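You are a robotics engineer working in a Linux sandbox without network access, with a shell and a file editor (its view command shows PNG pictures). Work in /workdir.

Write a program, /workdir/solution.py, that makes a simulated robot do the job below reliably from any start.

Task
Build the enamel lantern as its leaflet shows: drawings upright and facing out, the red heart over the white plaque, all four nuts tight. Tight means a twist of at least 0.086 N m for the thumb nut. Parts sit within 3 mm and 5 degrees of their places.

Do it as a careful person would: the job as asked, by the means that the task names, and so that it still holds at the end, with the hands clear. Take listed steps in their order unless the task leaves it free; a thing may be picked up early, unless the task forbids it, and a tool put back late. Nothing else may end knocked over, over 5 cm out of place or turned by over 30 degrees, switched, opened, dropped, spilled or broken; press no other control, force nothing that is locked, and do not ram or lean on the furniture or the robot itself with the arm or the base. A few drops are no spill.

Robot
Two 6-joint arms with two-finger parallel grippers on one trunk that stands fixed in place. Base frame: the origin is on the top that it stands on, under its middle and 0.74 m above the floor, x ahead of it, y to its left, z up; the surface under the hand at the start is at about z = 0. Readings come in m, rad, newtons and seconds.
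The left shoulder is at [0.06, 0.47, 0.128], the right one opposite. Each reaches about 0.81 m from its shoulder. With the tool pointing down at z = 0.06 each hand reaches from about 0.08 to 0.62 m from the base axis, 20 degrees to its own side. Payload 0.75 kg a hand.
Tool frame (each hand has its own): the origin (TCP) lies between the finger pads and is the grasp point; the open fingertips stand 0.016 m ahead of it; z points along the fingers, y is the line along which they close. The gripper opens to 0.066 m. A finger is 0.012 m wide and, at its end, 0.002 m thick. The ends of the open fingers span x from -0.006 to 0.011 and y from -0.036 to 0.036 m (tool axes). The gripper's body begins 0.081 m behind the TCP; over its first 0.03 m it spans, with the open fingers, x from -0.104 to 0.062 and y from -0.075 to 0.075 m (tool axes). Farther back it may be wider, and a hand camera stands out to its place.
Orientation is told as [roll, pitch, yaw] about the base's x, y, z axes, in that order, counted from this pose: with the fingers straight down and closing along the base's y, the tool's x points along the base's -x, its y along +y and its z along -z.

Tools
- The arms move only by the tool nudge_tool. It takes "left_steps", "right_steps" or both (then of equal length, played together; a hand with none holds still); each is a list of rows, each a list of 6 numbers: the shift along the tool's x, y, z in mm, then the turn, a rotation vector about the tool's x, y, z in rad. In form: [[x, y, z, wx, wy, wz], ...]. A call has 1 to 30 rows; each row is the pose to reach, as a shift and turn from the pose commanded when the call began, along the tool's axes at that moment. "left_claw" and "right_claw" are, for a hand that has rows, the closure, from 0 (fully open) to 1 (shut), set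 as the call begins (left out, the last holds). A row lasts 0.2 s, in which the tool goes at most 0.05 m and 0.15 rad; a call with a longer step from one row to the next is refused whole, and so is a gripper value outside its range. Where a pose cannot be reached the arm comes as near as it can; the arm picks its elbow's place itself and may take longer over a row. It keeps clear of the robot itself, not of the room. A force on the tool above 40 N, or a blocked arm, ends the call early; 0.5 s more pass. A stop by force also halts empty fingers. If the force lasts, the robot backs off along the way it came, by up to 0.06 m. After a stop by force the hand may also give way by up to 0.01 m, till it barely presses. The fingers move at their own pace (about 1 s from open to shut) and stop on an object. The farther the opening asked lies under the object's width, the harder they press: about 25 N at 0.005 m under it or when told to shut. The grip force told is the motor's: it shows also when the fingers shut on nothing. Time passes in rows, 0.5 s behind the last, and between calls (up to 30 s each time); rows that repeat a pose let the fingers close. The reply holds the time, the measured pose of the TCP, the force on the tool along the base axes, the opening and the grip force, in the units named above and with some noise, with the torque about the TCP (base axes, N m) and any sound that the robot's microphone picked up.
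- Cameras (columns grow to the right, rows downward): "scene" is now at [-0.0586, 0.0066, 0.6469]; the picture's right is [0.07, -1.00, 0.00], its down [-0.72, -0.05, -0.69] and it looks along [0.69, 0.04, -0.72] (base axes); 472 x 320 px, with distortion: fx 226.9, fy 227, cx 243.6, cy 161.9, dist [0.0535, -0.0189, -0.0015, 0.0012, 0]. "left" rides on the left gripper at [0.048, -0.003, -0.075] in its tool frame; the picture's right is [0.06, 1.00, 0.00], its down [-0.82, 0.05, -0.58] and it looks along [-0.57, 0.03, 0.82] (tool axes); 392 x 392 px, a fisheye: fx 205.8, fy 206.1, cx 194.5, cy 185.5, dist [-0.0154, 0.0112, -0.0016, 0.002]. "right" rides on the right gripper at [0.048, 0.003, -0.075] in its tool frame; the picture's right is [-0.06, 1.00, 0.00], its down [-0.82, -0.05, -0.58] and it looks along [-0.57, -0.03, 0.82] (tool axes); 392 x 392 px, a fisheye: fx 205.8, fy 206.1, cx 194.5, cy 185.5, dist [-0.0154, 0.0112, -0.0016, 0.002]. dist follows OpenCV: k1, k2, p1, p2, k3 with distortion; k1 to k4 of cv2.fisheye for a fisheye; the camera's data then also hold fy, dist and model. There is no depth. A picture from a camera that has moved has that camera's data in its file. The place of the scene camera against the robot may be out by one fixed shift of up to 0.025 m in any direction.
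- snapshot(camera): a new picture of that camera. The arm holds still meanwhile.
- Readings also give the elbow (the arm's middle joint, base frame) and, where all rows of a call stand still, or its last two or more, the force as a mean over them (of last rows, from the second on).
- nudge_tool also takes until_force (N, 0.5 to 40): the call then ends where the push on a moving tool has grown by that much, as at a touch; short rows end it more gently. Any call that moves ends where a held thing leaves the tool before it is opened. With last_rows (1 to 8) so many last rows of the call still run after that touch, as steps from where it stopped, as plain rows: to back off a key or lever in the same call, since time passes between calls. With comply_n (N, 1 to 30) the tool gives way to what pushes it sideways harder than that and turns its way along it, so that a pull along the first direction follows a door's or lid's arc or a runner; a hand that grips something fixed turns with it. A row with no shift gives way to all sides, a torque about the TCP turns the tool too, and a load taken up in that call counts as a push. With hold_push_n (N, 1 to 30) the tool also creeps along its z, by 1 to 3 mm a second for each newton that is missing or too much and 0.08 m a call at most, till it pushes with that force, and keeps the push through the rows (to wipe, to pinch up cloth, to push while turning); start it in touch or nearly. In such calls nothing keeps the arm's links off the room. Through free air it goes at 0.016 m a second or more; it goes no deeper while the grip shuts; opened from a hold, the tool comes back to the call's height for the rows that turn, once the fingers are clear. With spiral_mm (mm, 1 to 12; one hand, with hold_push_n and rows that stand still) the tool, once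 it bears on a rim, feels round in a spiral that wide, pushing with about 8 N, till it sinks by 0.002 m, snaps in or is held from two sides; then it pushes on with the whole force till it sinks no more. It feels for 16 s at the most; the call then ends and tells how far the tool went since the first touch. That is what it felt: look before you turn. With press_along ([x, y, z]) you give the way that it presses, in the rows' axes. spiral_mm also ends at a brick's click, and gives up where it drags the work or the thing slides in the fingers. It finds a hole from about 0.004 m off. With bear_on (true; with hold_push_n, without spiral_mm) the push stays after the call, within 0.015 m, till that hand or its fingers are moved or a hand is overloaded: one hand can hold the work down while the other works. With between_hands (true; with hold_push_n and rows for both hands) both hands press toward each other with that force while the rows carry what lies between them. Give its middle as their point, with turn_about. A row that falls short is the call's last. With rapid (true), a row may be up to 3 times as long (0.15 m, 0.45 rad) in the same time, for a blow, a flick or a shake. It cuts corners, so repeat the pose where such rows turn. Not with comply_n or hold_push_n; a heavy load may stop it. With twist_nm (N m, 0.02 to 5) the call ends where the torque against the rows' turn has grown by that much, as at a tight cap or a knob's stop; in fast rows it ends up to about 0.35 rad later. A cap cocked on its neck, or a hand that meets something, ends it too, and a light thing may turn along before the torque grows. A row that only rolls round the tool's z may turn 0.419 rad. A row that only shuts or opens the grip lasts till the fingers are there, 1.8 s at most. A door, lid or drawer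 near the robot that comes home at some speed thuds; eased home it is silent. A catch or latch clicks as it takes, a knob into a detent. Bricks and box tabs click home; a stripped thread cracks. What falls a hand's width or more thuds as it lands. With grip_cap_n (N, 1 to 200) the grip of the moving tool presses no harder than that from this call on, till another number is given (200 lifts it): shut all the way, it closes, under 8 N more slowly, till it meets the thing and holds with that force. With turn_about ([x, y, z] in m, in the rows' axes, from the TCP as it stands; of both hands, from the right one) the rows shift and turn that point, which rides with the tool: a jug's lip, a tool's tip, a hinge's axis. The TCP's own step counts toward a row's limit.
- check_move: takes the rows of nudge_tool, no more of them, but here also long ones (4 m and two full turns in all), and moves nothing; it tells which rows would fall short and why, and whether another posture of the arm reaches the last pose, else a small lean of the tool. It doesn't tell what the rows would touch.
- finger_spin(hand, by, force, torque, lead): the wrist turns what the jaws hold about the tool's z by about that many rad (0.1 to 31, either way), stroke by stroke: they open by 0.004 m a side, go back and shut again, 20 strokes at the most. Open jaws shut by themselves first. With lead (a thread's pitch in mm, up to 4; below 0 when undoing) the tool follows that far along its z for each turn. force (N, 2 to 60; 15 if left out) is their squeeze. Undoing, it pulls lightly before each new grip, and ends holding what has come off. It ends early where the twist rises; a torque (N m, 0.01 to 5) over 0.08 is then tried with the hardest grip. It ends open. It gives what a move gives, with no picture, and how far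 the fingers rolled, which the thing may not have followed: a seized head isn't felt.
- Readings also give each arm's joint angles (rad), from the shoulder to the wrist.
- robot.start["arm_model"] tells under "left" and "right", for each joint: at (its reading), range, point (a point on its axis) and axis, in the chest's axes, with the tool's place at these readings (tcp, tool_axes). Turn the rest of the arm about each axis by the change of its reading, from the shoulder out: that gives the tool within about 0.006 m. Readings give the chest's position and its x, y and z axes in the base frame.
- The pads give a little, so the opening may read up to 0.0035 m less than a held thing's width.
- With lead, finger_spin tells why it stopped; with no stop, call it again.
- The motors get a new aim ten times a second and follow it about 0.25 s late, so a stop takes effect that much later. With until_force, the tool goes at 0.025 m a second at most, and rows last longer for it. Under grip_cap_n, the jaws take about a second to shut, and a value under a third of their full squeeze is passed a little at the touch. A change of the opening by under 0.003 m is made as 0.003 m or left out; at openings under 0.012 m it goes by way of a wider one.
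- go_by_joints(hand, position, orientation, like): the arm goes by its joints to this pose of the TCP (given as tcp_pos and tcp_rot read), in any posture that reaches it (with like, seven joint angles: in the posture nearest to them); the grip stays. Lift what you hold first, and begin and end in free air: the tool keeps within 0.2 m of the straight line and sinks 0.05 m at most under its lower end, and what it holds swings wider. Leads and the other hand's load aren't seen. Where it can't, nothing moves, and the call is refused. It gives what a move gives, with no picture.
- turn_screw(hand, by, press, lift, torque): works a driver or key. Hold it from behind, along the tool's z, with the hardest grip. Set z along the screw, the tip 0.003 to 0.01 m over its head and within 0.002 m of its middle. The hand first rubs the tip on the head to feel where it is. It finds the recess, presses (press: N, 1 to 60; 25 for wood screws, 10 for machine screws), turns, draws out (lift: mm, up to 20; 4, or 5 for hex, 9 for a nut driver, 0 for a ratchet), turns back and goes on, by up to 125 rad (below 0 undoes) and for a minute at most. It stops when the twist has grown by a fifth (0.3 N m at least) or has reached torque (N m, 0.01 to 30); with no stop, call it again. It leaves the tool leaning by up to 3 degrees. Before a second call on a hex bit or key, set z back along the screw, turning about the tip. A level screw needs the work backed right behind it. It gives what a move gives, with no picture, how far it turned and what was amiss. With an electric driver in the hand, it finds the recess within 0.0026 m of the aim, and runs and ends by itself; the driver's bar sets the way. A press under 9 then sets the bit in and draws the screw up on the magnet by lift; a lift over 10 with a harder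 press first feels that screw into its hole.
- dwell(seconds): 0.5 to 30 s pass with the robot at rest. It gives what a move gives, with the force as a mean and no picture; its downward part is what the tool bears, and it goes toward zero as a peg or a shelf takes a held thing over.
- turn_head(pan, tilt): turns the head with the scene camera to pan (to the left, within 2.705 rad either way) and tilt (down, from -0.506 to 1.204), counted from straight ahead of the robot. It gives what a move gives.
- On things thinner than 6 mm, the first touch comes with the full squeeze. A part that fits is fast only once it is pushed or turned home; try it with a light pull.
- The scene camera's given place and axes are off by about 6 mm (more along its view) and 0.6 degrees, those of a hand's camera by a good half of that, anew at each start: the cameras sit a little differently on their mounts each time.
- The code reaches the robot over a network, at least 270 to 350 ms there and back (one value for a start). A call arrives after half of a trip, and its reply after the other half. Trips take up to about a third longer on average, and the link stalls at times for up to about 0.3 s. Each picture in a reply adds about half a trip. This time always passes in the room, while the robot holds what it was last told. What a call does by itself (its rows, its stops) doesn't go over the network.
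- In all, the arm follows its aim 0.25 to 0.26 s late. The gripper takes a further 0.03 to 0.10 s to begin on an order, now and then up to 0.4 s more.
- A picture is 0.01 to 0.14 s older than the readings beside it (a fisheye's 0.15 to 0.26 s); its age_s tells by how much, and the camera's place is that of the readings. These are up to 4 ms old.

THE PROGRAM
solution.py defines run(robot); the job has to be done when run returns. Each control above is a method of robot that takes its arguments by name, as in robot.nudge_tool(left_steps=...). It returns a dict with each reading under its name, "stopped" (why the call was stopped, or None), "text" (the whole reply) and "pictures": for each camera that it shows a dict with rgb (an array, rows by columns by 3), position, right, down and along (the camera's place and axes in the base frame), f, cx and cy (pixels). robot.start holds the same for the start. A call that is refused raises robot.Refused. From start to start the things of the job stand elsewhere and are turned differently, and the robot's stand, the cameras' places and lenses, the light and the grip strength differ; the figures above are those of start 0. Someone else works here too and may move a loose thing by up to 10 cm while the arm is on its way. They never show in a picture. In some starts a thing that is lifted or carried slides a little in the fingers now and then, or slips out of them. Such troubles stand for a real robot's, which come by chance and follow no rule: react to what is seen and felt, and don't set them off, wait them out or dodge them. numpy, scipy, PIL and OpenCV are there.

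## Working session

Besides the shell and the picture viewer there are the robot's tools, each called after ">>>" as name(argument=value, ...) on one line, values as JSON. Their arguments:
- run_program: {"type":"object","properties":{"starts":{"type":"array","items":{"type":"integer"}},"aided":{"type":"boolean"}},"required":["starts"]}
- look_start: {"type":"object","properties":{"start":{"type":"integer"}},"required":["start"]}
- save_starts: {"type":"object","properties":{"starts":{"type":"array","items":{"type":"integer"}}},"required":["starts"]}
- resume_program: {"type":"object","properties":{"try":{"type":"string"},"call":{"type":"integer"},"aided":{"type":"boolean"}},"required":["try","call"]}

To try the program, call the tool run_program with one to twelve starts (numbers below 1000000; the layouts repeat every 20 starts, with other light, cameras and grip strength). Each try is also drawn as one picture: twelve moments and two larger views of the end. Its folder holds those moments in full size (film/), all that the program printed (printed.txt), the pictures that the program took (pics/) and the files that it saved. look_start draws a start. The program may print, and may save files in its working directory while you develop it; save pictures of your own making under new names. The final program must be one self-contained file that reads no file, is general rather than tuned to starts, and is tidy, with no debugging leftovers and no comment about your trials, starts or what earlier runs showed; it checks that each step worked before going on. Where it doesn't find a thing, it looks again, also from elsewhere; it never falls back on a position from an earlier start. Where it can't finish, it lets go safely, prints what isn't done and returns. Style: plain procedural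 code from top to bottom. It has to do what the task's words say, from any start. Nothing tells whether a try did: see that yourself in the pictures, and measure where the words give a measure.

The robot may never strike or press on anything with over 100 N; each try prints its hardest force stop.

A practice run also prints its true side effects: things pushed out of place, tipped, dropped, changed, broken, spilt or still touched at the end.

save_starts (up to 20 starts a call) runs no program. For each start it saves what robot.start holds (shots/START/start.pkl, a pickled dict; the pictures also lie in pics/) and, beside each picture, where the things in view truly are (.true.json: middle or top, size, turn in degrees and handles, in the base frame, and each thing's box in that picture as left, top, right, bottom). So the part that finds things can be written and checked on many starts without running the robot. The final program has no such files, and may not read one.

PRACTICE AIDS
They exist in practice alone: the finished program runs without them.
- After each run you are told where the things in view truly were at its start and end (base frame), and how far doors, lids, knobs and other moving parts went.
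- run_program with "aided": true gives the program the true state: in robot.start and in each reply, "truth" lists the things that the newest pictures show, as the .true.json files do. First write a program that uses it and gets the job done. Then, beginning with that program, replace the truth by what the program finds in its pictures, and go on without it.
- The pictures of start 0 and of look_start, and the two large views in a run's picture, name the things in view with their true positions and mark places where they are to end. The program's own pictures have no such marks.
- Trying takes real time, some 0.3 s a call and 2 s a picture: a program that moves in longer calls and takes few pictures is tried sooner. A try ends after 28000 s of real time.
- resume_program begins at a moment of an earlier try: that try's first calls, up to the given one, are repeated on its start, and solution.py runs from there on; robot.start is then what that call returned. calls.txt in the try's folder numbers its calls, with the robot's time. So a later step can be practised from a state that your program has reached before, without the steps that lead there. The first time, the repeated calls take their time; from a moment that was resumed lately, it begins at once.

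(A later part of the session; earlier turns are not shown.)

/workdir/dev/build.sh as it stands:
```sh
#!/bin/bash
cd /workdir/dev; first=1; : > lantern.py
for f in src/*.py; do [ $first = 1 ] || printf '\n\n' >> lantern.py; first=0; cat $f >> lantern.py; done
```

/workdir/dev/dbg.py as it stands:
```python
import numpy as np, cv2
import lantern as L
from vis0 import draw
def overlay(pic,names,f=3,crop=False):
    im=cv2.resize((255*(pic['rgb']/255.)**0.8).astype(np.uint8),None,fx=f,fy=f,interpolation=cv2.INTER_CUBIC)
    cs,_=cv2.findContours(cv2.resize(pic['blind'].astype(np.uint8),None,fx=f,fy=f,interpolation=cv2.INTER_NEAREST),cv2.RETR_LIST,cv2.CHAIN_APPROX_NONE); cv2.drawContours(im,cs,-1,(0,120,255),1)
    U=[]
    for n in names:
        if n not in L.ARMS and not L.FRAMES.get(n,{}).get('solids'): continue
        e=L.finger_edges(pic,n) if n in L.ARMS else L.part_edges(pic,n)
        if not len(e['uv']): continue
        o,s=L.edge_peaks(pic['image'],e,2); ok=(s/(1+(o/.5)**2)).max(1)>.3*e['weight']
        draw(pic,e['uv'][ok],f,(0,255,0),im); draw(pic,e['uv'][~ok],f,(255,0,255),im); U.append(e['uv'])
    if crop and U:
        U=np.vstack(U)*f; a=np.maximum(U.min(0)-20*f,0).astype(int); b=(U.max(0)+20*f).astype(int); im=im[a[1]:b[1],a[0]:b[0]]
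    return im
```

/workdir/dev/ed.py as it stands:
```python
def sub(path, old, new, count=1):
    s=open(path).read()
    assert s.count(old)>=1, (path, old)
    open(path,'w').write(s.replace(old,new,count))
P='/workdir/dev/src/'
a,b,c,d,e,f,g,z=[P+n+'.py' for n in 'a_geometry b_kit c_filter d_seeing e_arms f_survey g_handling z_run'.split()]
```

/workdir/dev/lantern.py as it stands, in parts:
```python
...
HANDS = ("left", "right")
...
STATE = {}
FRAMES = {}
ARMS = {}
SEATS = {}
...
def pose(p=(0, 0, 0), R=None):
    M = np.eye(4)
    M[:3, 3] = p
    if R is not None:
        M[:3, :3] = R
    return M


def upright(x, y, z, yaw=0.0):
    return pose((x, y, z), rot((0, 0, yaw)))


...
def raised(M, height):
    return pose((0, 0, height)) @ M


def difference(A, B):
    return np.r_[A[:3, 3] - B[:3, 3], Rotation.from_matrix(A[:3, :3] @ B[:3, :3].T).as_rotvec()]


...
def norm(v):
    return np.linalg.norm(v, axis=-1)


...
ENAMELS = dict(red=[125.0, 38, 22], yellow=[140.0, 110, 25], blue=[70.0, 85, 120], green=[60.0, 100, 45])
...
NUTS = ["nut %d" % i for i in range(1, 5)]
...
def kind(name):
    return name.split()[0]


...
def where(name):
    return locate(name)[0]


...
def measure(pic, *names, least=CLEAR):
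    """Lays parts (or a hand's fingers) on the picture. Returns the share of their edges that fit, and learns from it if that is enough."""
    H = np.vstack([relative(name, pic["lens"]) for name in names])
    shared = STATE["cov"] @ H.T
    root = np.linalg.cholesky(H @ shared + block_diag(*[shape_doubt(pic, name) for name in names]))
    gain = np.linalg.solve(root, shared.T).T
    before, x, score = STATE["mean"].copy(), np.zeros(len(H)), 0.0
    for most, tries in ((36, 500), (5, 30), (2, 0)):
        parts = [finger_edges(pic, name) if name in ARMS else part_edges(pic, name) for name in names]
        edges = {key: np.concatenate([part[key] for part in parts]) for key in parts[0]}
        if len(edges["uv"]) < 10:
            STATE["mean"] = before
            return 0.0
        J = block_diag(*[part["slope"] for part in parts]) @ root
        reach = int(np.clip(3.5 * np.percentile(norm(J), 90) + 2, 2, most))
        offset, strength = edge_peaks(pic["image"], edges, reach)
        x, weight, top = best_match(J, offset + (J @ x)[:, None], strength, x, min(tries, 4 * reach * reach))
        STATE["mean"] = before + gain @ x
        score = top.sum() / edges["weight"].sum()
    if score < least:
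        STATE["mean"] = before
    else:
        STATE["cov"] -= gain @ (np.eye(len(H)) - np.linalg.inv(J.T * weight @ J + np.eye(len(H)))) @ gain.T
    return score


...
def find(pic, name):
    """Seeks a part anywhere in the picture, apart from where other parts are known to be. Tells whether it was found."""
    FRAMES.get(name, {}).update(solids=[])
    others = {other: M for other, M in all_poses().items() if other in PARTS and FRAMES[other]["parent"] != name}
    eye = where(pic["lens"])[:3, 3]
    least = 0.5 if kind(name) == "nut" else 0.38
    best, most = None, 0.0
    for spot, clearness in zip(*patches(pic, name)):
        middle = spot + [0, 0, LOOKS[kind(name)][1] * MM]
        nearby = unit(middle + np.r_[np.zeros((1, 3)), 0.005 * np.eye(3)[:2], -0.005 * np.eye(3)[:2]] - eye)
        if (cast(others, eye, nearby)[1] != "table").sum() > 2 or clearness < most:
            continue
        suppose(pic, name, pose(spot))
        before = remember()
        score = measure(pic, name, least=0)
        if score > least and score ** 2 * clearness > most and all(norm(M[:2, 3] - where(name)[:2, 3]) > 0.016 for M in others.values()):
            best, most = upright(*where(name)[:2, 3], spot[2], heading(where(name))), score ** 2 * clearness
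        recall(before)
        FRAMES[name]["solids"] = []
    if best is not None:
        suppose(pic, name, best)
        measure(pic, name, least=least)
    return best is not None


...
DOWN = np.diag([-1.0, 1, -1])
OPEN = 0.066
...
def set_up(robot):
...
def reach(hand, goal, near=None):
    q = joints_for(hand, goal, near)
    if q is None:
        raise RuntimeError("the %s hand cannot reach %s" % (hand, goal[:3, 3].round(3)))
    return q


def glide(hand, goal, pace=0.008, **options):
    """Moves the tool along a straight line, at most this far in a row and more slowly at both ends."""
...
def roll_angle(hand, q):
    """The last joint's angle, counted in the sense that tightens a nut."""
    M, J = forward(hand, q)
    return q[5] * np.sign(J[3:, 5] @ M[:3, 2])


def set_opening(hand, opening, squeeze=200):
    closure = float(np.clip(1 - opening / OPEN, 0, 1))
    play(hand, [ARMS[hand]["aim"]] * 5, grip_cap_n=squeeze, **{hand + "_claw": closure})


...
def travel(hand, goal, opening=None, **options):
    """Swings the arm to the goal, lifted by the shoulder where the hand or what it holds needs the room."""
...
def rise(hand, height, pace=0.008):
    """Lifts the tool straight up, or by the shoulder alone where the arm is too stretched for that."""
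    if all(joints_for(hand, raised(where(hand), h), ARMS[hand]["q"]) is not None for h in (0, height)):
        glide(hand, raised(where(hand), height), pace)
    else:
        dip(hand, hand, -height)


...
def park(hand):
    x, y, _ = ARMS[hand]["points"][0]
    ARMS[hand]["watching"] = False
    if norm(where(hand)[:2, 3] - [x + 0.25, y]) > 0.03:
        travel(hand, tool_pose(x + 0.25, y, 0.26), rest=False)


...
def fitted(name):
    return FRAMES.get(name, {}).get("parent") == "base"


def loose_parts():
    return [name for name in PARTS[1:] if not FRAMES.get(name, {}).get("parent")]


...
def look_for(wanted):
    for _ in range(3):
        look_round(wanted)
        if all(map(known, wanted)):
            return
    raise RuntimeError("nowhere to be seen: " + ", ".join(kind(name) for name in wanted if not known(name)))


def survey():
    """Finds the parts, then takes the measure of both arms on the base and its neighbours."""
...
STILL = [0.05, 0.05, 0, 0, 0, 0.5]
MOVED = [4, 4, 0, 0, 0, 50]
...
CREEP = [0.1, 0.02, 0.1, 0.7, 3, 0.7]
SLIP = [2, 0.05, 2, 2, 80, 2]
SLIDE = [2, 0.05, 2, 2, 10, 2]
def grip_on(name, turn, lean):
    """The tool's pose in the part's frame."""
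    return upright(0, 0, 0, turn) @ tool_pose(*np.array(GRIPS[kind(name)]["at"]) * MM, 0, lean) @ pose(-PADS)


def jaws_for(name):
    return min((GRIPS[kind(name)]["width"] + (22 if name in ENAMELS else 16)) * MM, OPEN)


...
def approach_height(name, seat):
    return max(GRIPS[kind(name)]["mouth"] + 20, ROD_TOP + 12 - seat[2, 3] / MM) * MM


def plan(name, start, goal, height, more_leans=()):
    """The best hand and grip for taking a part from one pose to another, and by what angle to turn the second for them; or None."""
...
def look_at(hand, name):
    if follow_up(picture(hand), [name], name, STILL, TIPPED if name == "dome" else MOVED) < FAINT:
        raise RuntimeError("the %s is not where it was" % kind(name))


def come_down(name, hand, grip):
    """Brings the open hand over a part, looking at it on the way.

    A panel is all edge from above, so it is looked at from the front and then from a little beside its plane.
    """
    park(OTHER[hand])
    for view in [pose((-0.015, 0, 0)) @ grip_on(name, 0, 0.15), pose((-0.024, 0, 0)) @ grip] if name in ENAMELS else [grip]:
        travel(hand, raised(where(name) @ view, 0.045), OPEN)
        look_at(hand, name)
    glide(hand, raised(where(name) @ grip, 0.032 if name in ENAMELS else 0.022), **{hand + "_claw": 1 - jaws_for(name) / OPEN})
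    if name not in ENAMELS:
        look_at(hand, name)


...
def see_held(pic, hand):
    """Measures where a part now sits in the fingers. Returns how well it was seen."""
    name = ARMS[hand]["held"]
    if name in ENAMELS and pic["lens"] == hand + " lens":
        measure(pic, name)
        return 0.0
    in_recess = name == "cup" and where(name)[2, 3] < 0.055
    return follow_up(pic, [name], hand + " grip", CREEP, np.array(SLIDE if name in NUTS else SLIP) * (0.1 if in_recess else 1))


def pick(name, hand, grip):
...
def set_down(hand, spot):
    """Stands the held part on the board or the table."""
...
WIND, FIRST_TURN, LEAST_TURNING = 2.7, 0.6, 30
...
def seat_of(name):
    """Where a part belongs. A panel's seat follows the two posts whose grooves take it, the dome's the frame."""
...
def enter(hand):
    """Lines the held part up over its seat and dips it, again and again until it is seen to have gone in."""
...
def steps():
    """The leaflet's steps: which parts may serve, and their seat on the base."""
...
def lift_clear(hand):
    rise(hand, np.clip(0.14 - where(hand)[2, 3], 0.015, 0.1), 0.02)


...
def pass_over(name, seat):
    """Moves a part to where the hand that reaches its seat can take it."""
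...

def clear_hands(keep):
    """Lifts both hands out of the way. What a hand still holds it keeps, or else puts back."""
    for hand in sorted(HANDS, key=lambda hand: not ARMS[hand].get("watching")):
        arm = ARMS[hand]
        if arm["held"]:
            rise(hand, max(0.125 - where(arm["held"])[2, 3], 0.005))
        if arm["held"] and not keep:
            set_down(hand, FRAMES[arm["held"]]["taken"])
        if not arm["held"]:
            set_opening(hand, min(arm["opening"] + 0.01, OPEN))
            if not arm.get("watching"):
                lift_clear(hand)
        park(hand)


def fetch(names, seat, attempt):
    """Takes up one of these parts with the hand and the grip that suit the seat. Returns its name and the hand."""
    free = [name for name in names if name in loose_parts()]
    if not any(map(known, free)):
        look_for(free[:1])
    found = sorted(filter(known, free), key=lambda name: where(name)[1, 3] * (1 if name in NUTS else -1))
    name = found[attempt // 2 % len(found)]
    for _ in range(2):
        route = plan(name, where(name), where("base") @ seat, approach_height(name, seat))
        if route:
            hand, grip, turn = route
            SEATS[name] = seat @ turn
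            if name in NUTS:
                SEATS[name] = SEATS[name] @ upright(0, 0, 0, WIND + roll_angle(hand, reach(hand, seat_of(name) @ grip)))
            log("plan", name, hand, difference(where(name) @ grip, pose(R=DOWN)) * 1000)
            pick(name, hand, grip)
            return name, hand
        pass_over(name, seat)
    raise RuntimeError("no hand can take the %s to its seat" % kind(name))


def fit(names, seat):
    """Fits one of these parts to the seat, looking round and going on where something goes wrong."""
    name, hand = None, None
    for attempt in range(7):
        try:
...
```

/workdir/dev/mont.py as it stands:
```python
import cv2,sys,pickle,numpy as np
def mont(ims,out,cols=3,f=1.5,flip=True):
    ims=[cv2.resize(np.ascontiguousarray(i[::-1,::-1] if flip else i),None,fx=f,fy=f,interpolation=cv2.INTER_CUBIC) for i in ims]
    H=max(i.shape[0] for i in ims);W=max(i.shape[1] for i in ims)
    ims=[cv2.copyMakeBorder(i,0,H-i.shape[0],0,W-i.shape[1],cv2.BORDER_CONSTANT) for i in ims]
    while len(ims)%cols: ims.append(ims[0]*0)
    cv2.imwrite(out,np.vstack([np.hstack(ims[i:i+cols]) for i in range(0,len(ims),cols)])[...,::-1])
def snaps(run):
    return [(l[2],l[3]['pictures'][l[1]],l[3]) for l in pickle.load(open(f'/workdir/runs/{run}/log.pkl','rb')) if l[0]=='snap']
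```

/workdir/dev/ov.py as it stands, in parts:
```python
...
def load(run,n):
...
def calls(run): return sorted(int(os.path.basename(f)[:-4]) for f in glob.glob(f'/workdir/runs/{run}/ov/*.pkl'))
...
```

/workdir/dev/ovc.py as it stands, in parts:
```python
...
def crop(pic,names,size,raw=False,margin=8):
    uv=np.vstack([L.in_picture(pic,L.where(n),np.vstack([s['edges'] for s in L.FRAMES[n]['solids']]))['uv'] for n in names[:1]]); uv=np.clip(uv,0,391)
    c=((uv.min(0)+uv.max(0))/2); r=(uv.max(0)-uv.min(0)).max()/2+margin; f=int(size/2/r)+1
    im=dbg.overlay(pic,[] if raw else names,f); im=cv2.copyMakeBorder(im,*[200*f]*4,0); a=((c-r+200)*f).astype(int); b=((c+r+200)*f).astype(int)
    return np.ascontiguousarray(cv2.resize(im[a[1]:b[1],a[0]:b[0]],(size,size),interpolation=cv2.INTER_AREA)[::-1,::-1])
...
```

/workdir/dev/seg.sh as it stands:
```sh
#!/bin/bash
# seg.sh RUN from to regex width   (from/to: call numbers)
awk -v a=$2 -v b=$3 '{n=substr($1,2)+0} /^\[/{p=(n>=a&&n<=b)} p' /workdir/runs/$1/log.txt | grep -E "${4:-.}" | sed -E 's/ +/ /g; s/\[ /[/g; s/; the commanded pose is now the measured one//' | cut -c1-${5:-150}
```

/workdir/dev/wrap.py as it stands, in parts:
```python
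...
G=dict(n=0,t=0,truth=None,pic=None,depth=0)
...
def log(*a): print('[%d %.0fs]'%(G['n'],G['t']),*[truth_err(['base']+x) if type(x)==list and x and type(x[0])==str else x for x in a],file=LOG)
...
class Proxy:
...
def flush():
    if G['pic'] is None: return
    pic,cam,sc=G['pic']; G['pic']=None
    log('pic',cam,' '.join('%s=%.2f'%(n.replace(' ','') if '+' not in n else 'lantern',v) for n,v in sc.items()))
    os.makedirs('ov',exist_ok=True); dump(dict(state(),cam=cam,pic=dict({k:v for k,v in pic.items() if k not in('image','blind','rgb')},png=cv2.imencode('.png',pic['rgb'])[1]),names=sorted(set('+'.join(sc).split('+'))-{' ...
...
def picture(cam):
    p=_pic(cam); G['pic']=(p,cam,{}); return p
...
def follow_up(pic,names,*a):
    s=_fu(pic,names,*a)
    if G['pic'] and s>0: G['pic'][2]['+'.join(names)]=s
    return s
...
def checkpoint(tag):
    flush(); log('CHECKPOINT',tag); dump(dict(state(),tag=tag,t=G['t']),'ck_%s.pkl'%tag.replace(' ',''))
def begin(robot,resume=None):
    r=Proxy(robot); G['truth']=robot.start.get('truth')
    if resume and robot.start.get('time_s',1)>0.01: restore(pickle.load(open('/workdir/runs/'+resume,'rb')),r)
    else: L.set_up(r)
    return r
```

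```bash
cd /workdir/dev; python - <<'EOF'
from ed import *
s=open(z).read(); i=s.index('def clear_hands(')
s=s[:i]+'''def clear_hands(keep):
    """Lifts both hands out of the way. With keep, a hand keeps a part that is bound for its seat; else it puts it back."""
    for hand in sorted(HANDS, key=lambda hand: not ARMS[hand].get("watching")):
        arm = ARMS[hand]
        if arm["held"]:
            rise(hand, max(0.125 - where(arm["held"])[2, 3], 0.005))
        if arm["held"] and not (keep and arm["held"] in SEATS):
            set_down(hand, FRAMES[arm["held"]]["taken"])
        if not arm["held"]:
            set_opening(hand, min(arm["opening"] + 0.01, OPEN))
            if not arm.get("watching"):
                lift_clear(hand)
        park(hand)


def fetch(names, seat):
    """Takes up one of these parts with the hand and the grip that suit the seat. Returns its name."""
    free = [name for name in names if name in loose_parts()]
    if not any(map(known, free)):
        look_for(free[:1])
    found = sorted(filter(known, free), key=lambda name: where(name)[1, 3] * (1 if name in NUTS else -1))
    name = found[STATE["attempt"] // 2 % len(found)]
    SEATS.pop(name, None)
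    for _ in range(2):
        route = plan(name, where(name), where("base") @ seat, approach_height(name, seat))
        if route:
            hand, grip, turn = route
            SEATS[name] = seat @ turn
            if name in NUTS:
                SEATS[name] = SEATS[name] @ upright(0, 0, 0, WIND + roll_angle(hand, reach(hand, seat_of(name) @ grip)))
            log("plan", name, hand, difference(where(name) @ grip, pose(R=DOWN)) * 1000)
            pick(name, hand, grip)
            return name
        pass_over(name, seat)
    raise RuntimeError("no hand can take the %s to its seat" % kind(name))


def fit(names, seat):
    """Fits one of these parts to the seat, or goes on with the one that was begun."""
    begun = [name for name in names if name not in loose_parts() and not FRAMES[name].get("done")]
    name = begun[0] if begun else fetch(names, seat)
    hand = FRAMES[name]["hand"]
    if fitted(name):
        travel(hand, raised(where(name) @ ARMS[hand]["grip"], 0.03), jaws_for(name))
    else:
        enter(hand)
    (screw_down if name in NUTS else lower)(hand, name)
    lift_clear(hand)
    FRAMES[name]["done"] = True
    log("DONE", [name])


def persist(step, *arguments):
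    """Does a step. Where something goes wrong, it clears the hands, looks round and tries again."""
    for attempt in range(7):
        STATE["attempt"] = attempt
        try:
            if attempt:
                clear_hands(keep=attempt % 3)
                look_for(["base"])
            return step(*arguments)
        except (RuntimeError, STATE["robot"].Refused) as trouble:
            print(trouble)
            log("FAIL", trouble)
    raise RuntimeError("giving up")


def run(robot):
    set_up(robot)
    to_do = steps()
    try:
        survey()
        persist(draw_base_near)
        while to_do:
            persist(fit, *to_do[0])
            to_do.pop(0)
    except (RuntimeError, robot.Refused) as trouble:
        print(trouble)
    for _ in range(2):
        try:
            clear_hands(keep=False)
            break
        except (RuntimeError, robot.Refused) as trouble:
            print(trouble)
    print("Not done: " + ", ".join(kind(names[0]) for names, _ in to_do) if to_do else "The lantern is built.")
'''
open(z,'w').write(s)
sub(g,'''    for view in [pose((-0.015, 0, 0)) @ grip_on(name, 0, 0.15), pose((-0.024, 0, 0)) @ grip] if name in ENAMELS else [grip]:
        travel(hand, raised(where(name) @ view, 0.045), OPEN)
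        look_at(hand, name)
    glide(hand,''','''    travel(hand, raised(where(name) @ (pose((-0.015, 0, 0)) @ grip_on(name, 0, 0.15) if name in ENAMELS else grip), 0.045), OPEN)
    look_at(hand, name)
    if name in ENAMELS:
        travel(hand, raised(where(name) @ pose((-0.024, 0, 0)) @ grip, 0.045), OPEN)
        follow_up(picture(hand), [name], name, STILL, MOVED)
    glide(hand,''')
sub(d,'''    before, x, score = STATE["mean"].copy(), np.zeros(len(H)), 0.0
''','''    before, x, due, score = STATE["mean"].copy(), np.zeros(len(H)), 0.0, 0.0
''')
sub(d,'''        score = top.sum() / edges["weight"].sum()
''','''        due = max(0.85 * due, edges["weight"].sum())
        score = top.sum() / due
''')
EOF
bash build.sh; cat > sol_full.py <<'EOF'
import sys; sys.path.insert(0,'/workdir/dev')
from wrap import *
def run(robot):
    r=Proxy(robot); G['truth']=robot.start.get('truth'); t0=time.process_time(); w0=time.time()
    persist=L.persist; count=[0]
    def logged(step,*a):
        if a: checkpoint('%s%d'%(L.kind(a[0][0]),count[0])); count[0]+=1; log('wall %.0f'%(time.time()-w0))
        return persist(step,*a)
    L.persist=logged
    try: L.run(r)
    except Exception: log(traceback.format_exc()); print(traceback.format_exc())
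    checkpoint('end'); log('cpu',time.process_time()-t0,'wall',time.time()-w0)
EOF
for r in 0 1 2 4 5 6 9 10 12 14 16 18; do bash seg.sh 033_start$r 0 2000 "CHECKPOINT|seen|dipped|placed|FAIL" 250 | awk '/CHECKPOINT cup/{p=1} /CHECKPOINT light/{p=0} p' | grep -v CHECKP | sed -E 's/base\[.*\) cup/cup/; s/([0-9]\.[0-9]{1})[0-9]{5,}/\1/g; s/\[[0-9]+ [0-9]+s\] //' | tr '\n' ' ' | sed "s/dipped/\n$r dipped/g"; done | cut -c1-210
```

```text
0 dipped -1.8 seen -1.7 [-0.8 1.2 1.8 7.2 6.2 1. ] cup[-1.9 2.8 2.4]([0.293, -0.009, 0.028], [0.021, 0.036], 43.0, 4) placed [-0.8 1.3 -0. -0. -0. -0. ] 0.4 
1 dipped -2.7 seen -2.7 [-0.1 0.7 0.8 12.7 5.2 0. ] cup[-0.8 2.4 0.4]([0.292, -0.026, 0.027], [0.022, 0.032], -176.0, 0) placed [-0.1 0.4 -0. 0. -0. 0. ] 0.3 
2 dipped -1.4 seen -1.4 [-0.3 -0.3 2.1 12.5 3.1 -1.3] cup[3.7 1.9 2.8]([0.243, -0.037, 0.029], [0.021, 0.037], 44.0, 5) placed [-1.5 0.6 -0. 0. -0. 0. ] 0.4 
4 dipped -1.4 seen -1.3 [-0.1 -0.1 2.2 2.8 4.8 -2.3] cup[-2. 0. 1.7]([0.23, -0.04, 0.027], [0.022, 0.032], 51.0, 0) placed [-0.8 0.6 0. 0. -0.1 -0. ] 0.5 
5 dipped -1.1 seen -1.1 [-1. 0.1 2.3 8.4 4.4 -1.7] cup[-4.4 3.6 2.2]([0.233, 0.003, 0.028], [0.022, 0.034], 48.0, 2) placed [-1. 0.6 0. -0.1 -0.1 -0. ] 0.5 
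6 dipped -4.8 seen -4.7 [-0.2 0.1 -1.2 -1.5 4.8 1.7] cup[11.8 1.8 -0.6]([0.305, -0.039, 0.027], [0.021, 0.032], 70.0, 0) placed [0. -0. -0. -0. -0. -0.] 0.3 
9 dipped -2.8 seen -2.7 [0.7 -0.1 0.8 12. 4.6 5.9] cup[0.8 -3. 0.5]([0.181, 0.01, 0.027], [0.022, 0.032], 179.0, 1) placed [-0.2 1.3 -0. -0. -0. 0. ] 0.5 
10 dipped -2.8 seen -2.8 [0.5 0.4 0.7 7.6 1.1 5. ] cup[-2.1 -2.4 0.4]([0.231, -0.04, 0.027], [0.022, 0.032], -74.0, 0) placed [-0.3 0.8 -0. -0. -0. -0. ] 0.4 
12 dipped -1.2 seen -1.1 [0.1 -0.1 2.3 10. -1.2 -1.7] cup[2.1 0.4 1.9]([0.23, -0.04, 0.028], [0.022, 0.035], -73.0, 4) placed [-0.8 1.6 0. -0.1 -0. -0. ] 0.4 
14 dipped 0.1 seen NOT IN 0.2 [-0.3 -0.3 3.7 14.2 4.8 -0.7] cup[-2.6 2.1 3.3]([0.289, -0.007, 0.03], [0.022, 0.037], 44.0, 4) 
14 dipped 0.3 seen NOT IN 0.1 [0.8 -0.4 3.6 5.5 3. -0. ] cup[-2.3 2.1 2.2]([0.29, -0.007, 0.029], [0.023, 0.036], 44.0, 3) 
14 dipped 0.5 seen NOT IN 0.5 [0.5 -1.1 4. -3.1 3.7 1.8] cup[-1.1 2.1 2.6]([0.289, -0.008, 0.029], [0.023, 0.036], 44.0, 3) 
14 dipped 0.0 seen NOT IN 0.1 [-0.9 0.7 3.6 10.7 3.8 -0.7] cup[-1.7 2.1 2.2]([0.288, -0.006, 0.029], [0.023, 0.035], 44.0, 2) 
14 dipped -0.0 seen NOT IN -0.0 [-0.1 0.1 3.5 7.6 3.1 0.9] cup[-1.9 2.5 2.1]([0.289, -0.007, 0.029], [0.023, 0.035], 44.0, 2) FAIL the cup would not enter its seat 
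14 dipped -0.0 seen NOT IN 0.0 [0.8 0.2 3.5 5.1 3.2 -1.1] cup[-2. 1.6 2.1]([0.29, -0.006, 0.029], [0.023, 0.035], 44.0, 2) 
14 dipped -0.0 seen NOT IN 0.0 [-0. 0.5 3.5 5.7 3.4 4.1] cup[-2.1 1.9 2.1]([0.289, -0.006, 0.029], [0.023, 0.035], 44.0, 2) 
14 dipped -0.2 seen NOT IN -0.0 [-0.2 0.9 3.4 2.4 2.7 1.8] cup[-2.3 2.4 2. ]([0.289, -0.006, 0.029], [0.023, 0.035], 44.0, 2) 
14 dipped -0.1 seen NOT IN -0.1 [1.5 -1. 3.3 2.4 -0.8 -2. ] cup[-1.4 2.5 1.9]([0.29, -0.008, 0.029], [0.023, 0.035], 43.0, 2) 
14 dipped -0.0 seen NOT IN 0.0 [-0.3 0.1 3.5 10.5 5.6 1.6] cup[-2.2 2.6 2.1]([0.289, -0.007, 0.029], [0.023, 0.035], 44.0, 2) FAIL the cup would not enter its seat 
14 dipped -0.1 seen NOT IN 0.0 [0.7 0. 3.5 12. 5.5 -1.2] cup[-2.3 2.5 2.1]([0.29, -0.007, 0.029], [0.023, 0.035], 43.0, 2) 
14 dipped -0.0 seen NOT IN 0.0 [0. -0.3 3.5 12.9 1.7 -0.9] cup[-1.9 2.1 2.1]([0.289, -0.007, 0.029], [0.023, 0.035], 44.0, 2) 
14 dipped 0.1 seen NOT IN 0.2 [0.2 2. 3.7 8.5 4. 1.8] cup[-1.7 2.4 2.3]([0.289, -0.005, 0.029], [0.023, 0.035], 44.0, 2) 
14 dipped -0.0 seen NOT IN 0.0 [-0.4 -0.4 3.6 5.6 4.9 -0.2] cup[-2.3 2. 2.2]([0.289, -0.007, 0.029], [0.023, 0.035], 44.0, 1) 
14 dipped 0.1 seen NOT IN 0.0 [1. -1.2 3.6 2.5 -1.9 1.7] cup[-1.9 2.1 2.2]([0.29, -0.008, 0.029], [0.023, 0.035], 44.0, 1) FAIL the cup would not enter its seat 
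14 dipped -0.6 seen -0.6 [-0.3 -0.6 2.8 11.9 0.3 0.9] cup[-2.3 1.8 2.5]([0.289, -0.007, 0.028], [0.022, 0.034], 44.0, 2) placed [-0.4 0.4 -0. -0. -0. -0. ] 0.4 
16 dipped -2.5 seen -2.9 [-0.4 1.3 0.5 31.7 4.1 -1.9] cup[-3.6 2.3 1.4]([0.28, 0.011, 0.027], [0.021, 0.033], 45.0, 2) placed [-0.6 0.8 0. -0.1 -0.1 -0. ] 0.4 
18 dipped -0.3 seen NOT IN -0.4 [0.7 -0.7 3.1 6.8 1.6 0.4] cup[3.8 3.2 1.5]([0.231, 0.009, 0.029], [0.023, 0.036], 81.0, 3) 
18 dipped -0.4 seen NOT IN -0.4 [0.8 -0.6 3. 10.3 3.1 -5.9] cup[4. 3.3 1.5]([0.231, 0.009, 0.029], [0.023, 0.036], 81.0, 3) 
18 dipped -0.5 seen NOT IN -0.4 [0. 0.6 3. 12.6 2.4 3. ] cup[4.4 2.5 1.5]([0.23, 0.011, 0.029], [0.023, 0.036], 81.0, 3) 
18 dipped -1.0 seen -1.0 [0.3 -1. 2.5 5.7 2.3 4.8] cup[4.7 3.9 0.9]([0.23, 0.008, 0.029], [0.023, 0.035], 81.0, 2) placed [-0.4 0.8 -0. -0. -0. 0. ] 0.4 
```

```bash
cd /workdir/dev; bash seg.sh 033_start14 40 85 "." 230 | sed -E 's/([0-9]\.[0-9]{1})[0-9]{5,}/\1/g; s/dq \[[^]]*\]//; s/sd \[.*//' | awk '/plan cup/{p=1} p' | head -44; python ovc.py 033_start14 $(bash seg.sh 033_start14 40 130 "seen NOT" | head -3 | sed -E 's/\[([0-9]+).*/\1:cup,\1:cup!/' | paste -sd,) 500 2
```

```text
(no output)
```

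View /workdir/tmp/a.png

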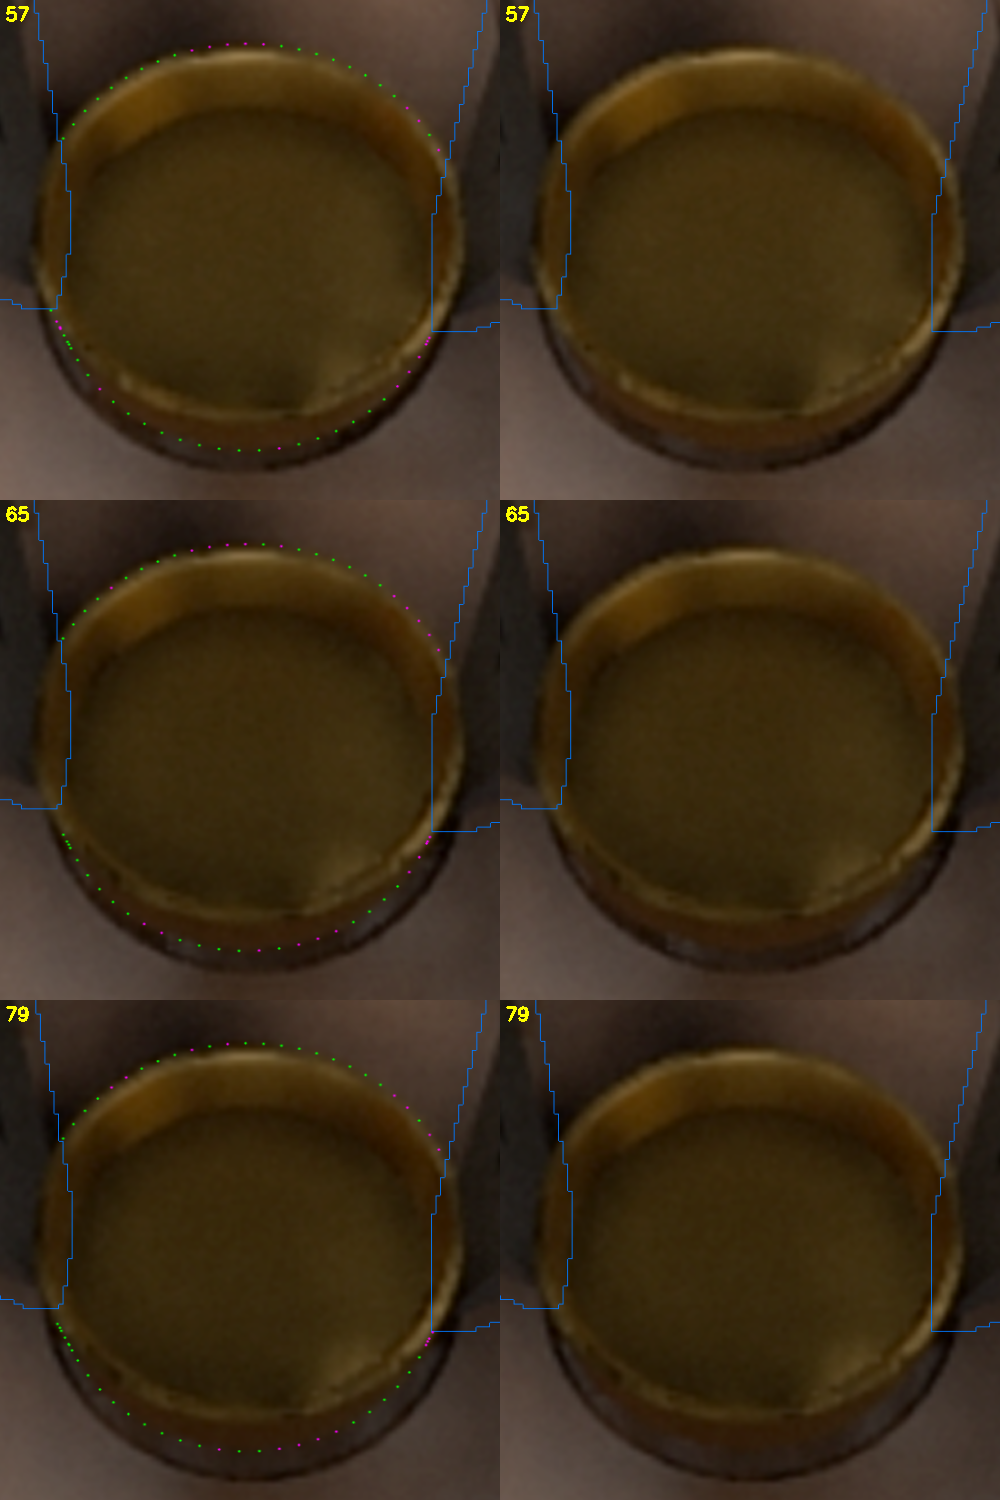

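```bash
cd /workdir/dev; cat > t_cup.py <<'EOF'
import sys; sys.path.insert(0,'/workdir/dev')
from ov import *
from ovc import crop
R=[];ims=[]
for st in (0,1,2,4,5,6,9,10,12,14,16,18):
    run='033_start%d'%st; out=[]; last=None
    for n in calls(run)[:60]:
        d=pickle.load(open(f'/workdir/runs/{run}/ov/{n:03d}.pkl','rb')); h=[h for h in L.HANDS if d['A'][h]['held']=='cup']
        if d['F'].get('cup',{}).get('parent')=='base': break
        if h and d['cam']==h[0]: out.append(n)
    if not out: continue
    res=[]
    for n in (out[0],out[min(3,len(out)-1)]):
        pic,d=load(run,n); h=d['cam']; sl=L.FRAMES[h+' grip']['slot']; e0=L.STATE['mean'][sl]*1000
        res.append(e0[[0,2,4]]); 
    ims.append(crop(pic,['cup'],330,True)); print(st,h,res[0].round(1),res[1].round(1)); R.append(res)
print(np.mean(R,0))
mont(ims,'/workdir/tmp/a.png',cols=4,f=1,flip=False)
EOF
python t_cup.py; for r in 0 1 2 4 5 6 9 10 12 14 16 18; do grep -h "DONE" ../runs/033_start$r/log.txt | head -2 | sed -E 's/ +/ /g; s/\[[0-9]+ [0-9]+s\] DONE base\[[^]]*\]//; s/(cup|light)\[[^]]*\]/\1/' | awk 'NR==1{printf "%s", $0} NR==2{sub(/.*light/," light"); print}'; done
```

```text
0 left [-0.4 -0.3 -1.5] [  0.5  -3.3 -63.5]
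1 left [-0.  -0.4 -3.6] [  0.8  -0.5 -22. ]
2 left [-0.  -0.1 -0.9] [  0.7  -2.5 -72.5]
4 left [-0.  -0.2 -3.2] [ 0.2 -0.5 -2.9]
5 left [-0.2 -0.5 -3.8] [  1.2  -4.5 -24.6]
6 right [-0.1 -0.2 -0.4] [ 0.8 -2.4 -3. ]
9 left [-0.3  0.1  1. ] [  0.3  -2.6 -44.4]
10 left [-0.4 -0.1 -3.1] [-0.4  0.1 -2.5]
12 left [-0.1 -0.2 -1.3] [  0.9  -3.9 -53.6]
14 left [-0.1 -0.5 -3.2] [  1.1  -4.  -53.2]
16 left [-0.4  0.1  0.9] [  0.4  -2.8 -43.4]
18 left [ 0.2 -0.6 -2.3] [  1.9  -4.9 -38.7]
[[ -0.16  -0.24  -1.77]
 [  0.7   -2.65 -35.35]]
([0.293, -0.011, 0.057], [0.006, 0.109], -92.0, 0) cup([0.294, -0.011, 0.027], [0.022, 0.032], 43.0, 0) light([0.292, -0.011, 0.032], [0.023, 0.041], 45.0, 0)
([0.292, -0.027, 0.057], [0.006, 0.109], -91.0, 0) cup([0.293, -0.027, 0.027], [0.022, 0.032], -176.0, 0) light([0.294, -0.027, 0.032], [0.023, 0.041], 44.0, 0)
([0.243, -0.037, 0.057], [0.006, 0.109], -90.0, 0) cup([0.243, -0.037, 0.027], [0.022, 0.032], 44.0, 0) light([0.243, -0.038, 0.032], [0.023, 0.041], -95.0, 0)
([0.23, -0.04, 0.057], [0.006, 0.109], -90.0, 0) cup([0.23, -0.041, 0.027], [0.022, 0.032], 51.0, 0) light([0.23, -0.041, 0.032], [0.023, 0.041], -72.0, 0)
([0.234, 0.003, 0.057], [0.006, 0.109], -88.0, 0) cup([0.234, 0.002, 0.027], [0.022, 0.032], 48.0, 0) light([0.235, 0.003, 0.032], [0.023, 0.041], 28.0, 0)
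([0.305, -0.038, 0.057], [0.006, 0.109], -94.0, 0) cup([0.306, -0.038, 0.027], [0.022, 0.032], 70.0, 0) light([0.305, -0.039, 0.032], [0.023, 0.041], -40.0, 0)
([0.18, 0.01, 0.057], [0.006, 0.109], -90.0, 0) cup([0.181, 0.01, 0.027], [0.022, 0.032], 179.0, 0) light([0.18, 0.008, 0.032], [0.023, 0.041], 60.0, 0)
([0.23, -0.04, 0.057], [0.006, 0.109], -90.0, 0) cup([0.23, -0.04, 0.027], [0.022, 0.032], -75.0, 0) light([0.231, -0.041, 0.032], [0.023, 0.041], 60.0, 0)
([0.23, -0.04, 0.057], [0.006, 0.109], -90.0, 0) cup([0.231, -0.04, 0.027], [0.022, 0.032], -74.0, 0) light([0.231, -0.04, 0.032], [0.023, 0.041], 57.0, 0)
([0.289, -0.007, 0.057], [0.006, 0.109], -90.0, 0) cup([0.289, -0.007, 0.027], [0.022, 0.032], 43.0, 0) light([0.289, -0.006, 0.032], [0.023, 0.041], -133.0, 0)
([0.28, 0.01, 0.057], [0.006, 0.109], -90.0, 0) cup([0.28, 0.009, 0.027], [0.022, 0.032], 45.0, 0) light([0.28, 0.01, 0.032], [0.023, 0.041], 146.0, 0)
([0.23, 0.01, 0.057], [0.006, 0.109], -90.0, 0) cup([0.23, 0.009, 0.027], [0.022, 0.032], 80.0, 0) light([0.229, 0.01, 0.032], [0.023, 0.041], -174.0, 0)
```

View /workdir/tmp/a.png

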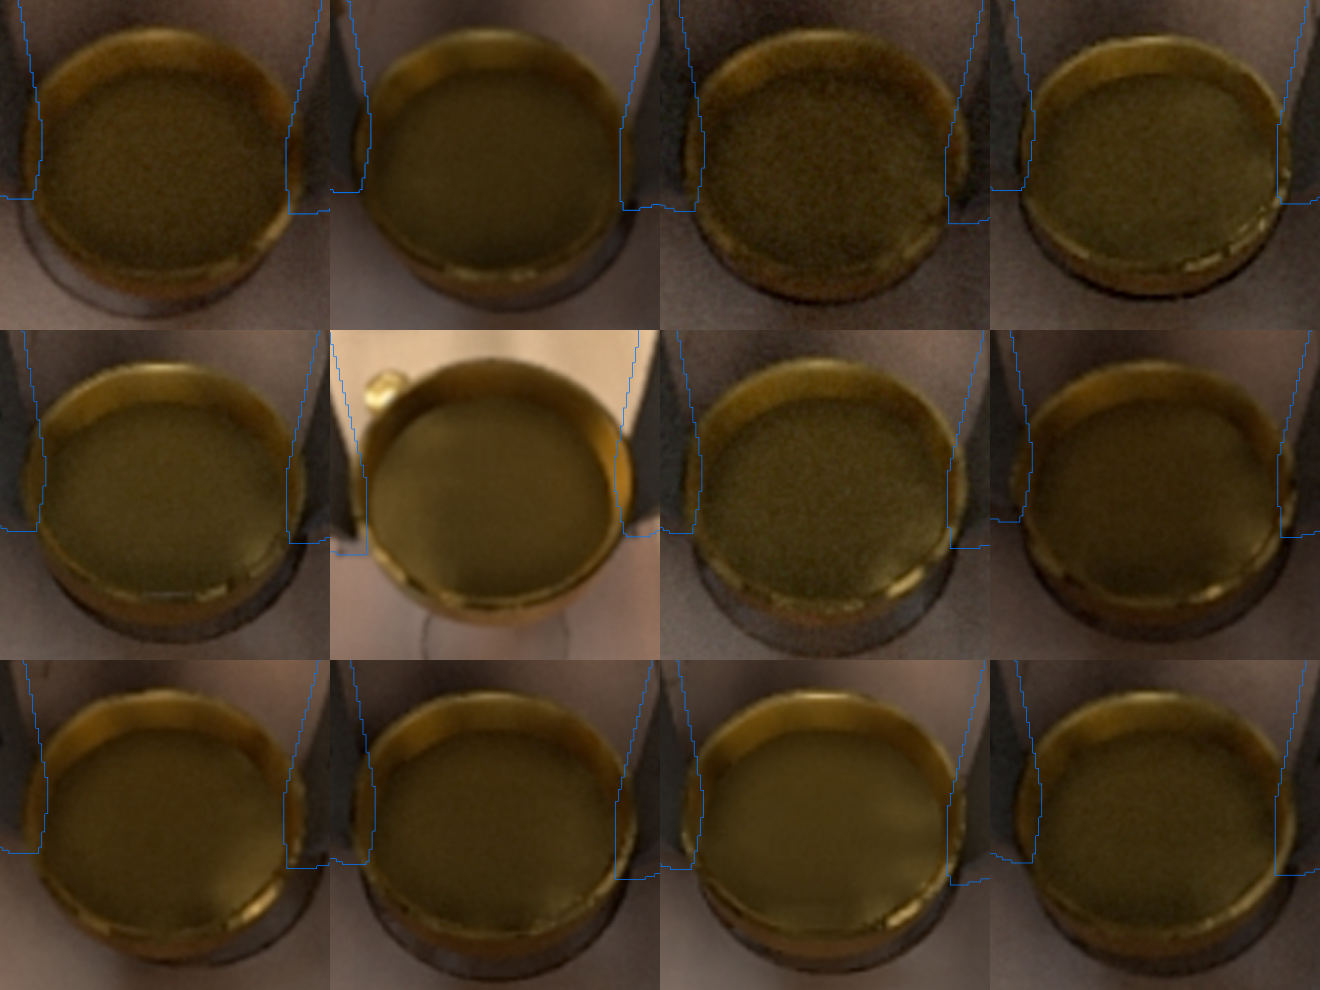

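```bash
cd /workdir/dev; python - <<'EOF'
from ed import *
sub(g,'''    in_recess = name == "cup" and where(name)[2, 3] < 0.055
    return follow_up(pic, [name], hand + " grip", CREEP, np.array(SLIDE if name in NUTS else SLIP) * (0.1 if in_recess else 1))
''','''    dark = name == "cup" and norm(where(name)[:2, 3] - where("base")[:2, 3]) < 0.06
    return follow_up(pic, [name], hand + " grip", CREEP, CREEP if dark else SLIDE if name in NUTS else SLIP)
''')
sub(g,'''    """Measures where a part now sits in the fingers. Returns how well it was seen."""''','''    """Measures where a part now sits in the fingers. Returns how well it was seen.

    A panel in its own hand's picture, and the cup against the dark base, show too little for telling that they have slid.
    """''')
sub(z,'''        park(hand)


def fetch''','''        park(hand)
        if arm["held"]:
            see_held(picture(hand), hand)


def fetch''')
EOF
bash build.sh; grep -h "pic scene" ../runs/03[1-3]_*/log.txt | grep "cup=" | grep -oE "nut[1-4]=[0-9.]+" | cut -d= -f2 | sort -n | awk '{a[NR]=$1} END{print NR; for(i=1;i<=12;i++) printf "%s ",a[i]; print a[int(NR/2)]}'; cat t_all.py | head -30; ls ../shots | wc -l
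```

```text
144
0.75 0.76 0.76 0.77 0.79 0.79 0.80 0.80 0.80 0.81 0.81 0.81 0.89
import sys; sys.path.insert(0,'/workdir/dev')
from t_plan import *
for s in eval(sys.argv[1]):
    world(s); out=[]; t0=time.time(); STATE['board']=where('base'); attach('cradle',None,where('frame'),[0]*6)
    attach('nut 4',None,where('base')@pose((-0.065,0.295,0)),[0]*6)
    middle = where("base")[:2, 3]; left, right = [ARMS[hand]["points"][0, :2] for hand in HANDS]; way=np.array([0.26, -0.01]) - middle
    if not(norm(middle - left) < 0.55 and norm(middle + [0, PITCH * MM] - right) < 0.572):
        out.append('pull'+str(np.round([effort(h,'base',where('base')@grip_on('base',np.pi/2,0),0.11) for h in HANDS],1))); attach('base',None,pose((*unit(way)*(min(norm(way),0.052)-0.01),0))@where('base'),[0]*6)
    for names,seat in steps():
        n=max([m for m in names if m in loose_parts()],key=lambda n:where(n)[1,3]*(-1 if n in NUTS else 1)); h=approach_height(n,seat); tag=n[:2]+':'
        p=plan(n,where(n),where('base')@seat,h)
        if not p:
            for i,spot in enumerate(shared_spots(n)[:40:4]):
                p=plan(n,where(n),spot,0.04,(0.35,-0.35)) and plan(n,spot,where('base')@seat,h)
                if p: tag+='via%d(%d,%d)'%(i,*spot[:2,3]*1000); break
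        if not p: out.append(tag+'NONE'); SEATS[n]=seat; attach(n,'base',seat,[0]*6); continue
        hand,grip,turn=p; SEATS[n]=seat@turn; tag+='%s%.1f'%(hand[0],np.arccos(-grip[2,2]))
        if n in NUTS: SEATS[n]=SEATS[n]@upright(0,0,0,WIND+roll_angle(hand,reach(hand,seat_of(n)@grip)))
        if n in (*NUTS,*ENAMELS,'frame','dome'):
            ARMS[hand]['q']=reach(hand,raised(seat_of(n)@grip,h)); ARMS[hand]['held']=n; attach(n,hand,inverse(grip),[0]*6); V=viewpoints(hand)
            tag+=' n%d'%len(V)+(' d%.0f'%(1000*norm((V[0]@FRAMES['left mount']['local'])[:3,3]-raised(seat_of(n),GRIPS[kind(n)]['mouth']*MM)[:3,3])) if V else '')+(' w%.1f'%roll_angle(hand,ARMS[hand]['q']) if n in NUTS else '')
        out.append(tag); attach(n,'base',SEATS[n],[0]*6)
    print(s,'%.0fs'%(time.time()-t0),'|'.join(out),flush=True)
20
```

```bash
cd /workdir/dev; python - <<'EOF'
from ed import *
sub(d,'least = 0.5 if kind(name) == "nut" else 0.38','least = 0.65 if name in NUTS else 0.38')
EOF
bash build.sh; cat > sol_steps.py <<'EOF'
import sys; sys.path.insert(0,'/workdir/dev')
from wrap import *
from lantern import *
RESUME='033_start5/ck_nut13.pkl'
N=2
def run(robot):
    r=begin(robot,RESUME); t0=time.process_time()
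    try:
        for f in FRAMES.values():
            if f['parent']=='base': f['done']=True
        done=sum(f['parent']=='base' for f in FRAMES.values())
        for i,(names,seat) in list(enumerate(steps()))[done:done+N]:
            checkpoint('%s%d'%(kind(names[0]),i)); L.persist(L.fit,names,seat)
        checkpoint('end'); log('cpu',time.process_time()-t0)
    except Exception: log(traceback.format_exc())
    flush()
EOF
cp sol_steps.py ../solution.py; (python t_all.py "[0,6,9]" > /tmp/l1.txt & python t_all.py "[14,16,19]" > /tmp/l2.txt; wait); cat /tmp/l1.txt /tmp/l2.txt | sed -E 's/ .*\|fr/ fr/'; sed -n 616,620p ../runs/033_start5/calls.txt
```

```text
0 fr:r0.0 n18 d202|nu:via0(119,0)r0.0 n28 d202 w-2.7|nu:l0.0 n44 d202 w-2.7|nu:l0.0 n30 d202 w-2.7|nu:l0.0 n29 d202 w-2.7|do:l0.0 n26 d202
6 fr:r0.0 n17 d202|nu:r0.0 n29 d202 w-2.7|nu:via0(119,0)r0.0 n27 d202 w-2.7|nu:l0.0 n32 d202 w-2.7|nu:l0.0 n29 d202 w-2.7|do:l0.2 n28 d202
9 fr:r0.0 n16 d202|nu:l0.0 n44 d202 w-2.7|nu:l0.0 n40 d202 w-2.7|nu:l0.0 n22 d202 w-2.7|nu:l0.0 n20 d202 w-2.7|do:l0.0 n18 d202
14 fr:r0.0 n18 d202|nu:via0(119,0)r0.0 n28 d202 w-2.7|nu:l0.0 n44 d202 w-2.7|nu:l0.0 n30 d202 w-2.7|nu:l0.0 n29 d202 w-2.7|do:l0.0 n26 d202
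16 fr:r0.0 n19 d202|nu:via0(119,0)r0.0 n28 d202 w-2.7|nu:l0.0 n44 d202 w-2.7|nu:l0.0 n29 d202 w-2.7|nu:l0.0 n27 d202 w-2.7|do:l0.0 n28 d202
19 fr:r0.0 n17 d202|nu:via0(119,0)r0.0 n27 d202 w-2.7|nu:via0(119,0)r0.0 n26 d202 w-2.7|nu:l0.0 n30 d202 w-2.7|nu:l0.0 n29 d202 w-2.7|do:l0.0 n27 d202
616 1492.7 s nudge_tool
617 1495.2 s nudge_tool
618 1497.3 s nudge_tool
619 1504.1 s nudge_tool
620 1505.5 s nudge_tool
```

>>> resume_program(try="033_start5", call=618, aided=true)

```text
start 5: the program ran to its end; ended at 1944 s after 186 calls; force stops 0; side effects: none; picture: runs/034_start5/film.png
truly, at the start (base frame, m): lantern base middle [0.234, 0.003, 0.057], turned -88.0 degrees; candle cup middle [0.251, 0.128, 0.011], turned 92.0 degrees; tea light middle [0.272, 0.207, 0.015], turned 100.0 degrees; grooved post middle [0.341, 0.121, 0.058], turned -88.0 degrees; grooved post middle [0.339, 0.181, 0.058], turned -88.0 degrees; grooved post middle [0.338, 0.241, 0.058], turned -88.0 degrees; grooved post middle [0.336, 0.301, 0.058], turned -88.0 degrees; red heart panel middle [0.359, -0.234, 0.045], turned -88.0 degrees; yellow star panel middle [0.29, -0.136, 0.045], turned -88.0 degrees; green leaf panel middle [0.293, -0.235, 0.045], turned -88.0 degrees; blue flower panel middle [0.356, -0.134, 0.045], turned -88.0 degrees; top frame middle [0.189, -0.183, 0.019], turned -88.0 degrees; copper dome middle [0.349, 0.4, 0.018], turned -86.0 degrees; thumb nut middle [0.166, 0.116, 0.014], turned 92.0 degrees; thumb nut middle [0.164, 0.176, 0.014], turned 92.0 degrees; thumb nut middle [0.213, 0.214, 0.014], turned 87.0 degrees
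truly, at the end (base frame, m): lantern base middle [0.244, 0.006, 0.057], turned -92.0 degrees; tea light middle [0.244, 0.005, 0.032], turned 22.0 degrees; grooved post middle [0.204, 0.048, 0.056], turned -91.0 degrees; grooved post middle [0.286, 0.046, 0.056], turned -92.0 degrees; grooved post middle [0.201, -0.034, 0.056], turned -92.0 degrees; grooved post middle [0.284, -0.037, 0.056], turned 178.0 degrees; red heart panel middle [0.203, 0.007, 0.059], turned -92.0 degrees; yellow star panel middle [0.243, -0.035, 0.059], turned -2.0 degrees; green leaf panel middle [0.286, 0.004, 0.059], turned 88.0 degrees; blue flower panel middle [0.246, 0.047, 0.059], turned 178.0 degrees; top frame middle [0.244, 0.006, 0.098], turned -92.0 degrees; copper dome middle [0.349, 0.4, 0.018], turned -86.0 degrees; thumb nut middle [0.283, -0.036, 0.11], turned 32.0 degrees; thumb nut middle [0.201, -0.034, 0.11], turned -150.0 degrees; thumb nut middle [0.286, 0.046, 0.11], turned -175.0 degrees; thumb nut middle [0.204, 0.048, 0.11], turned 74.0 degrees
```

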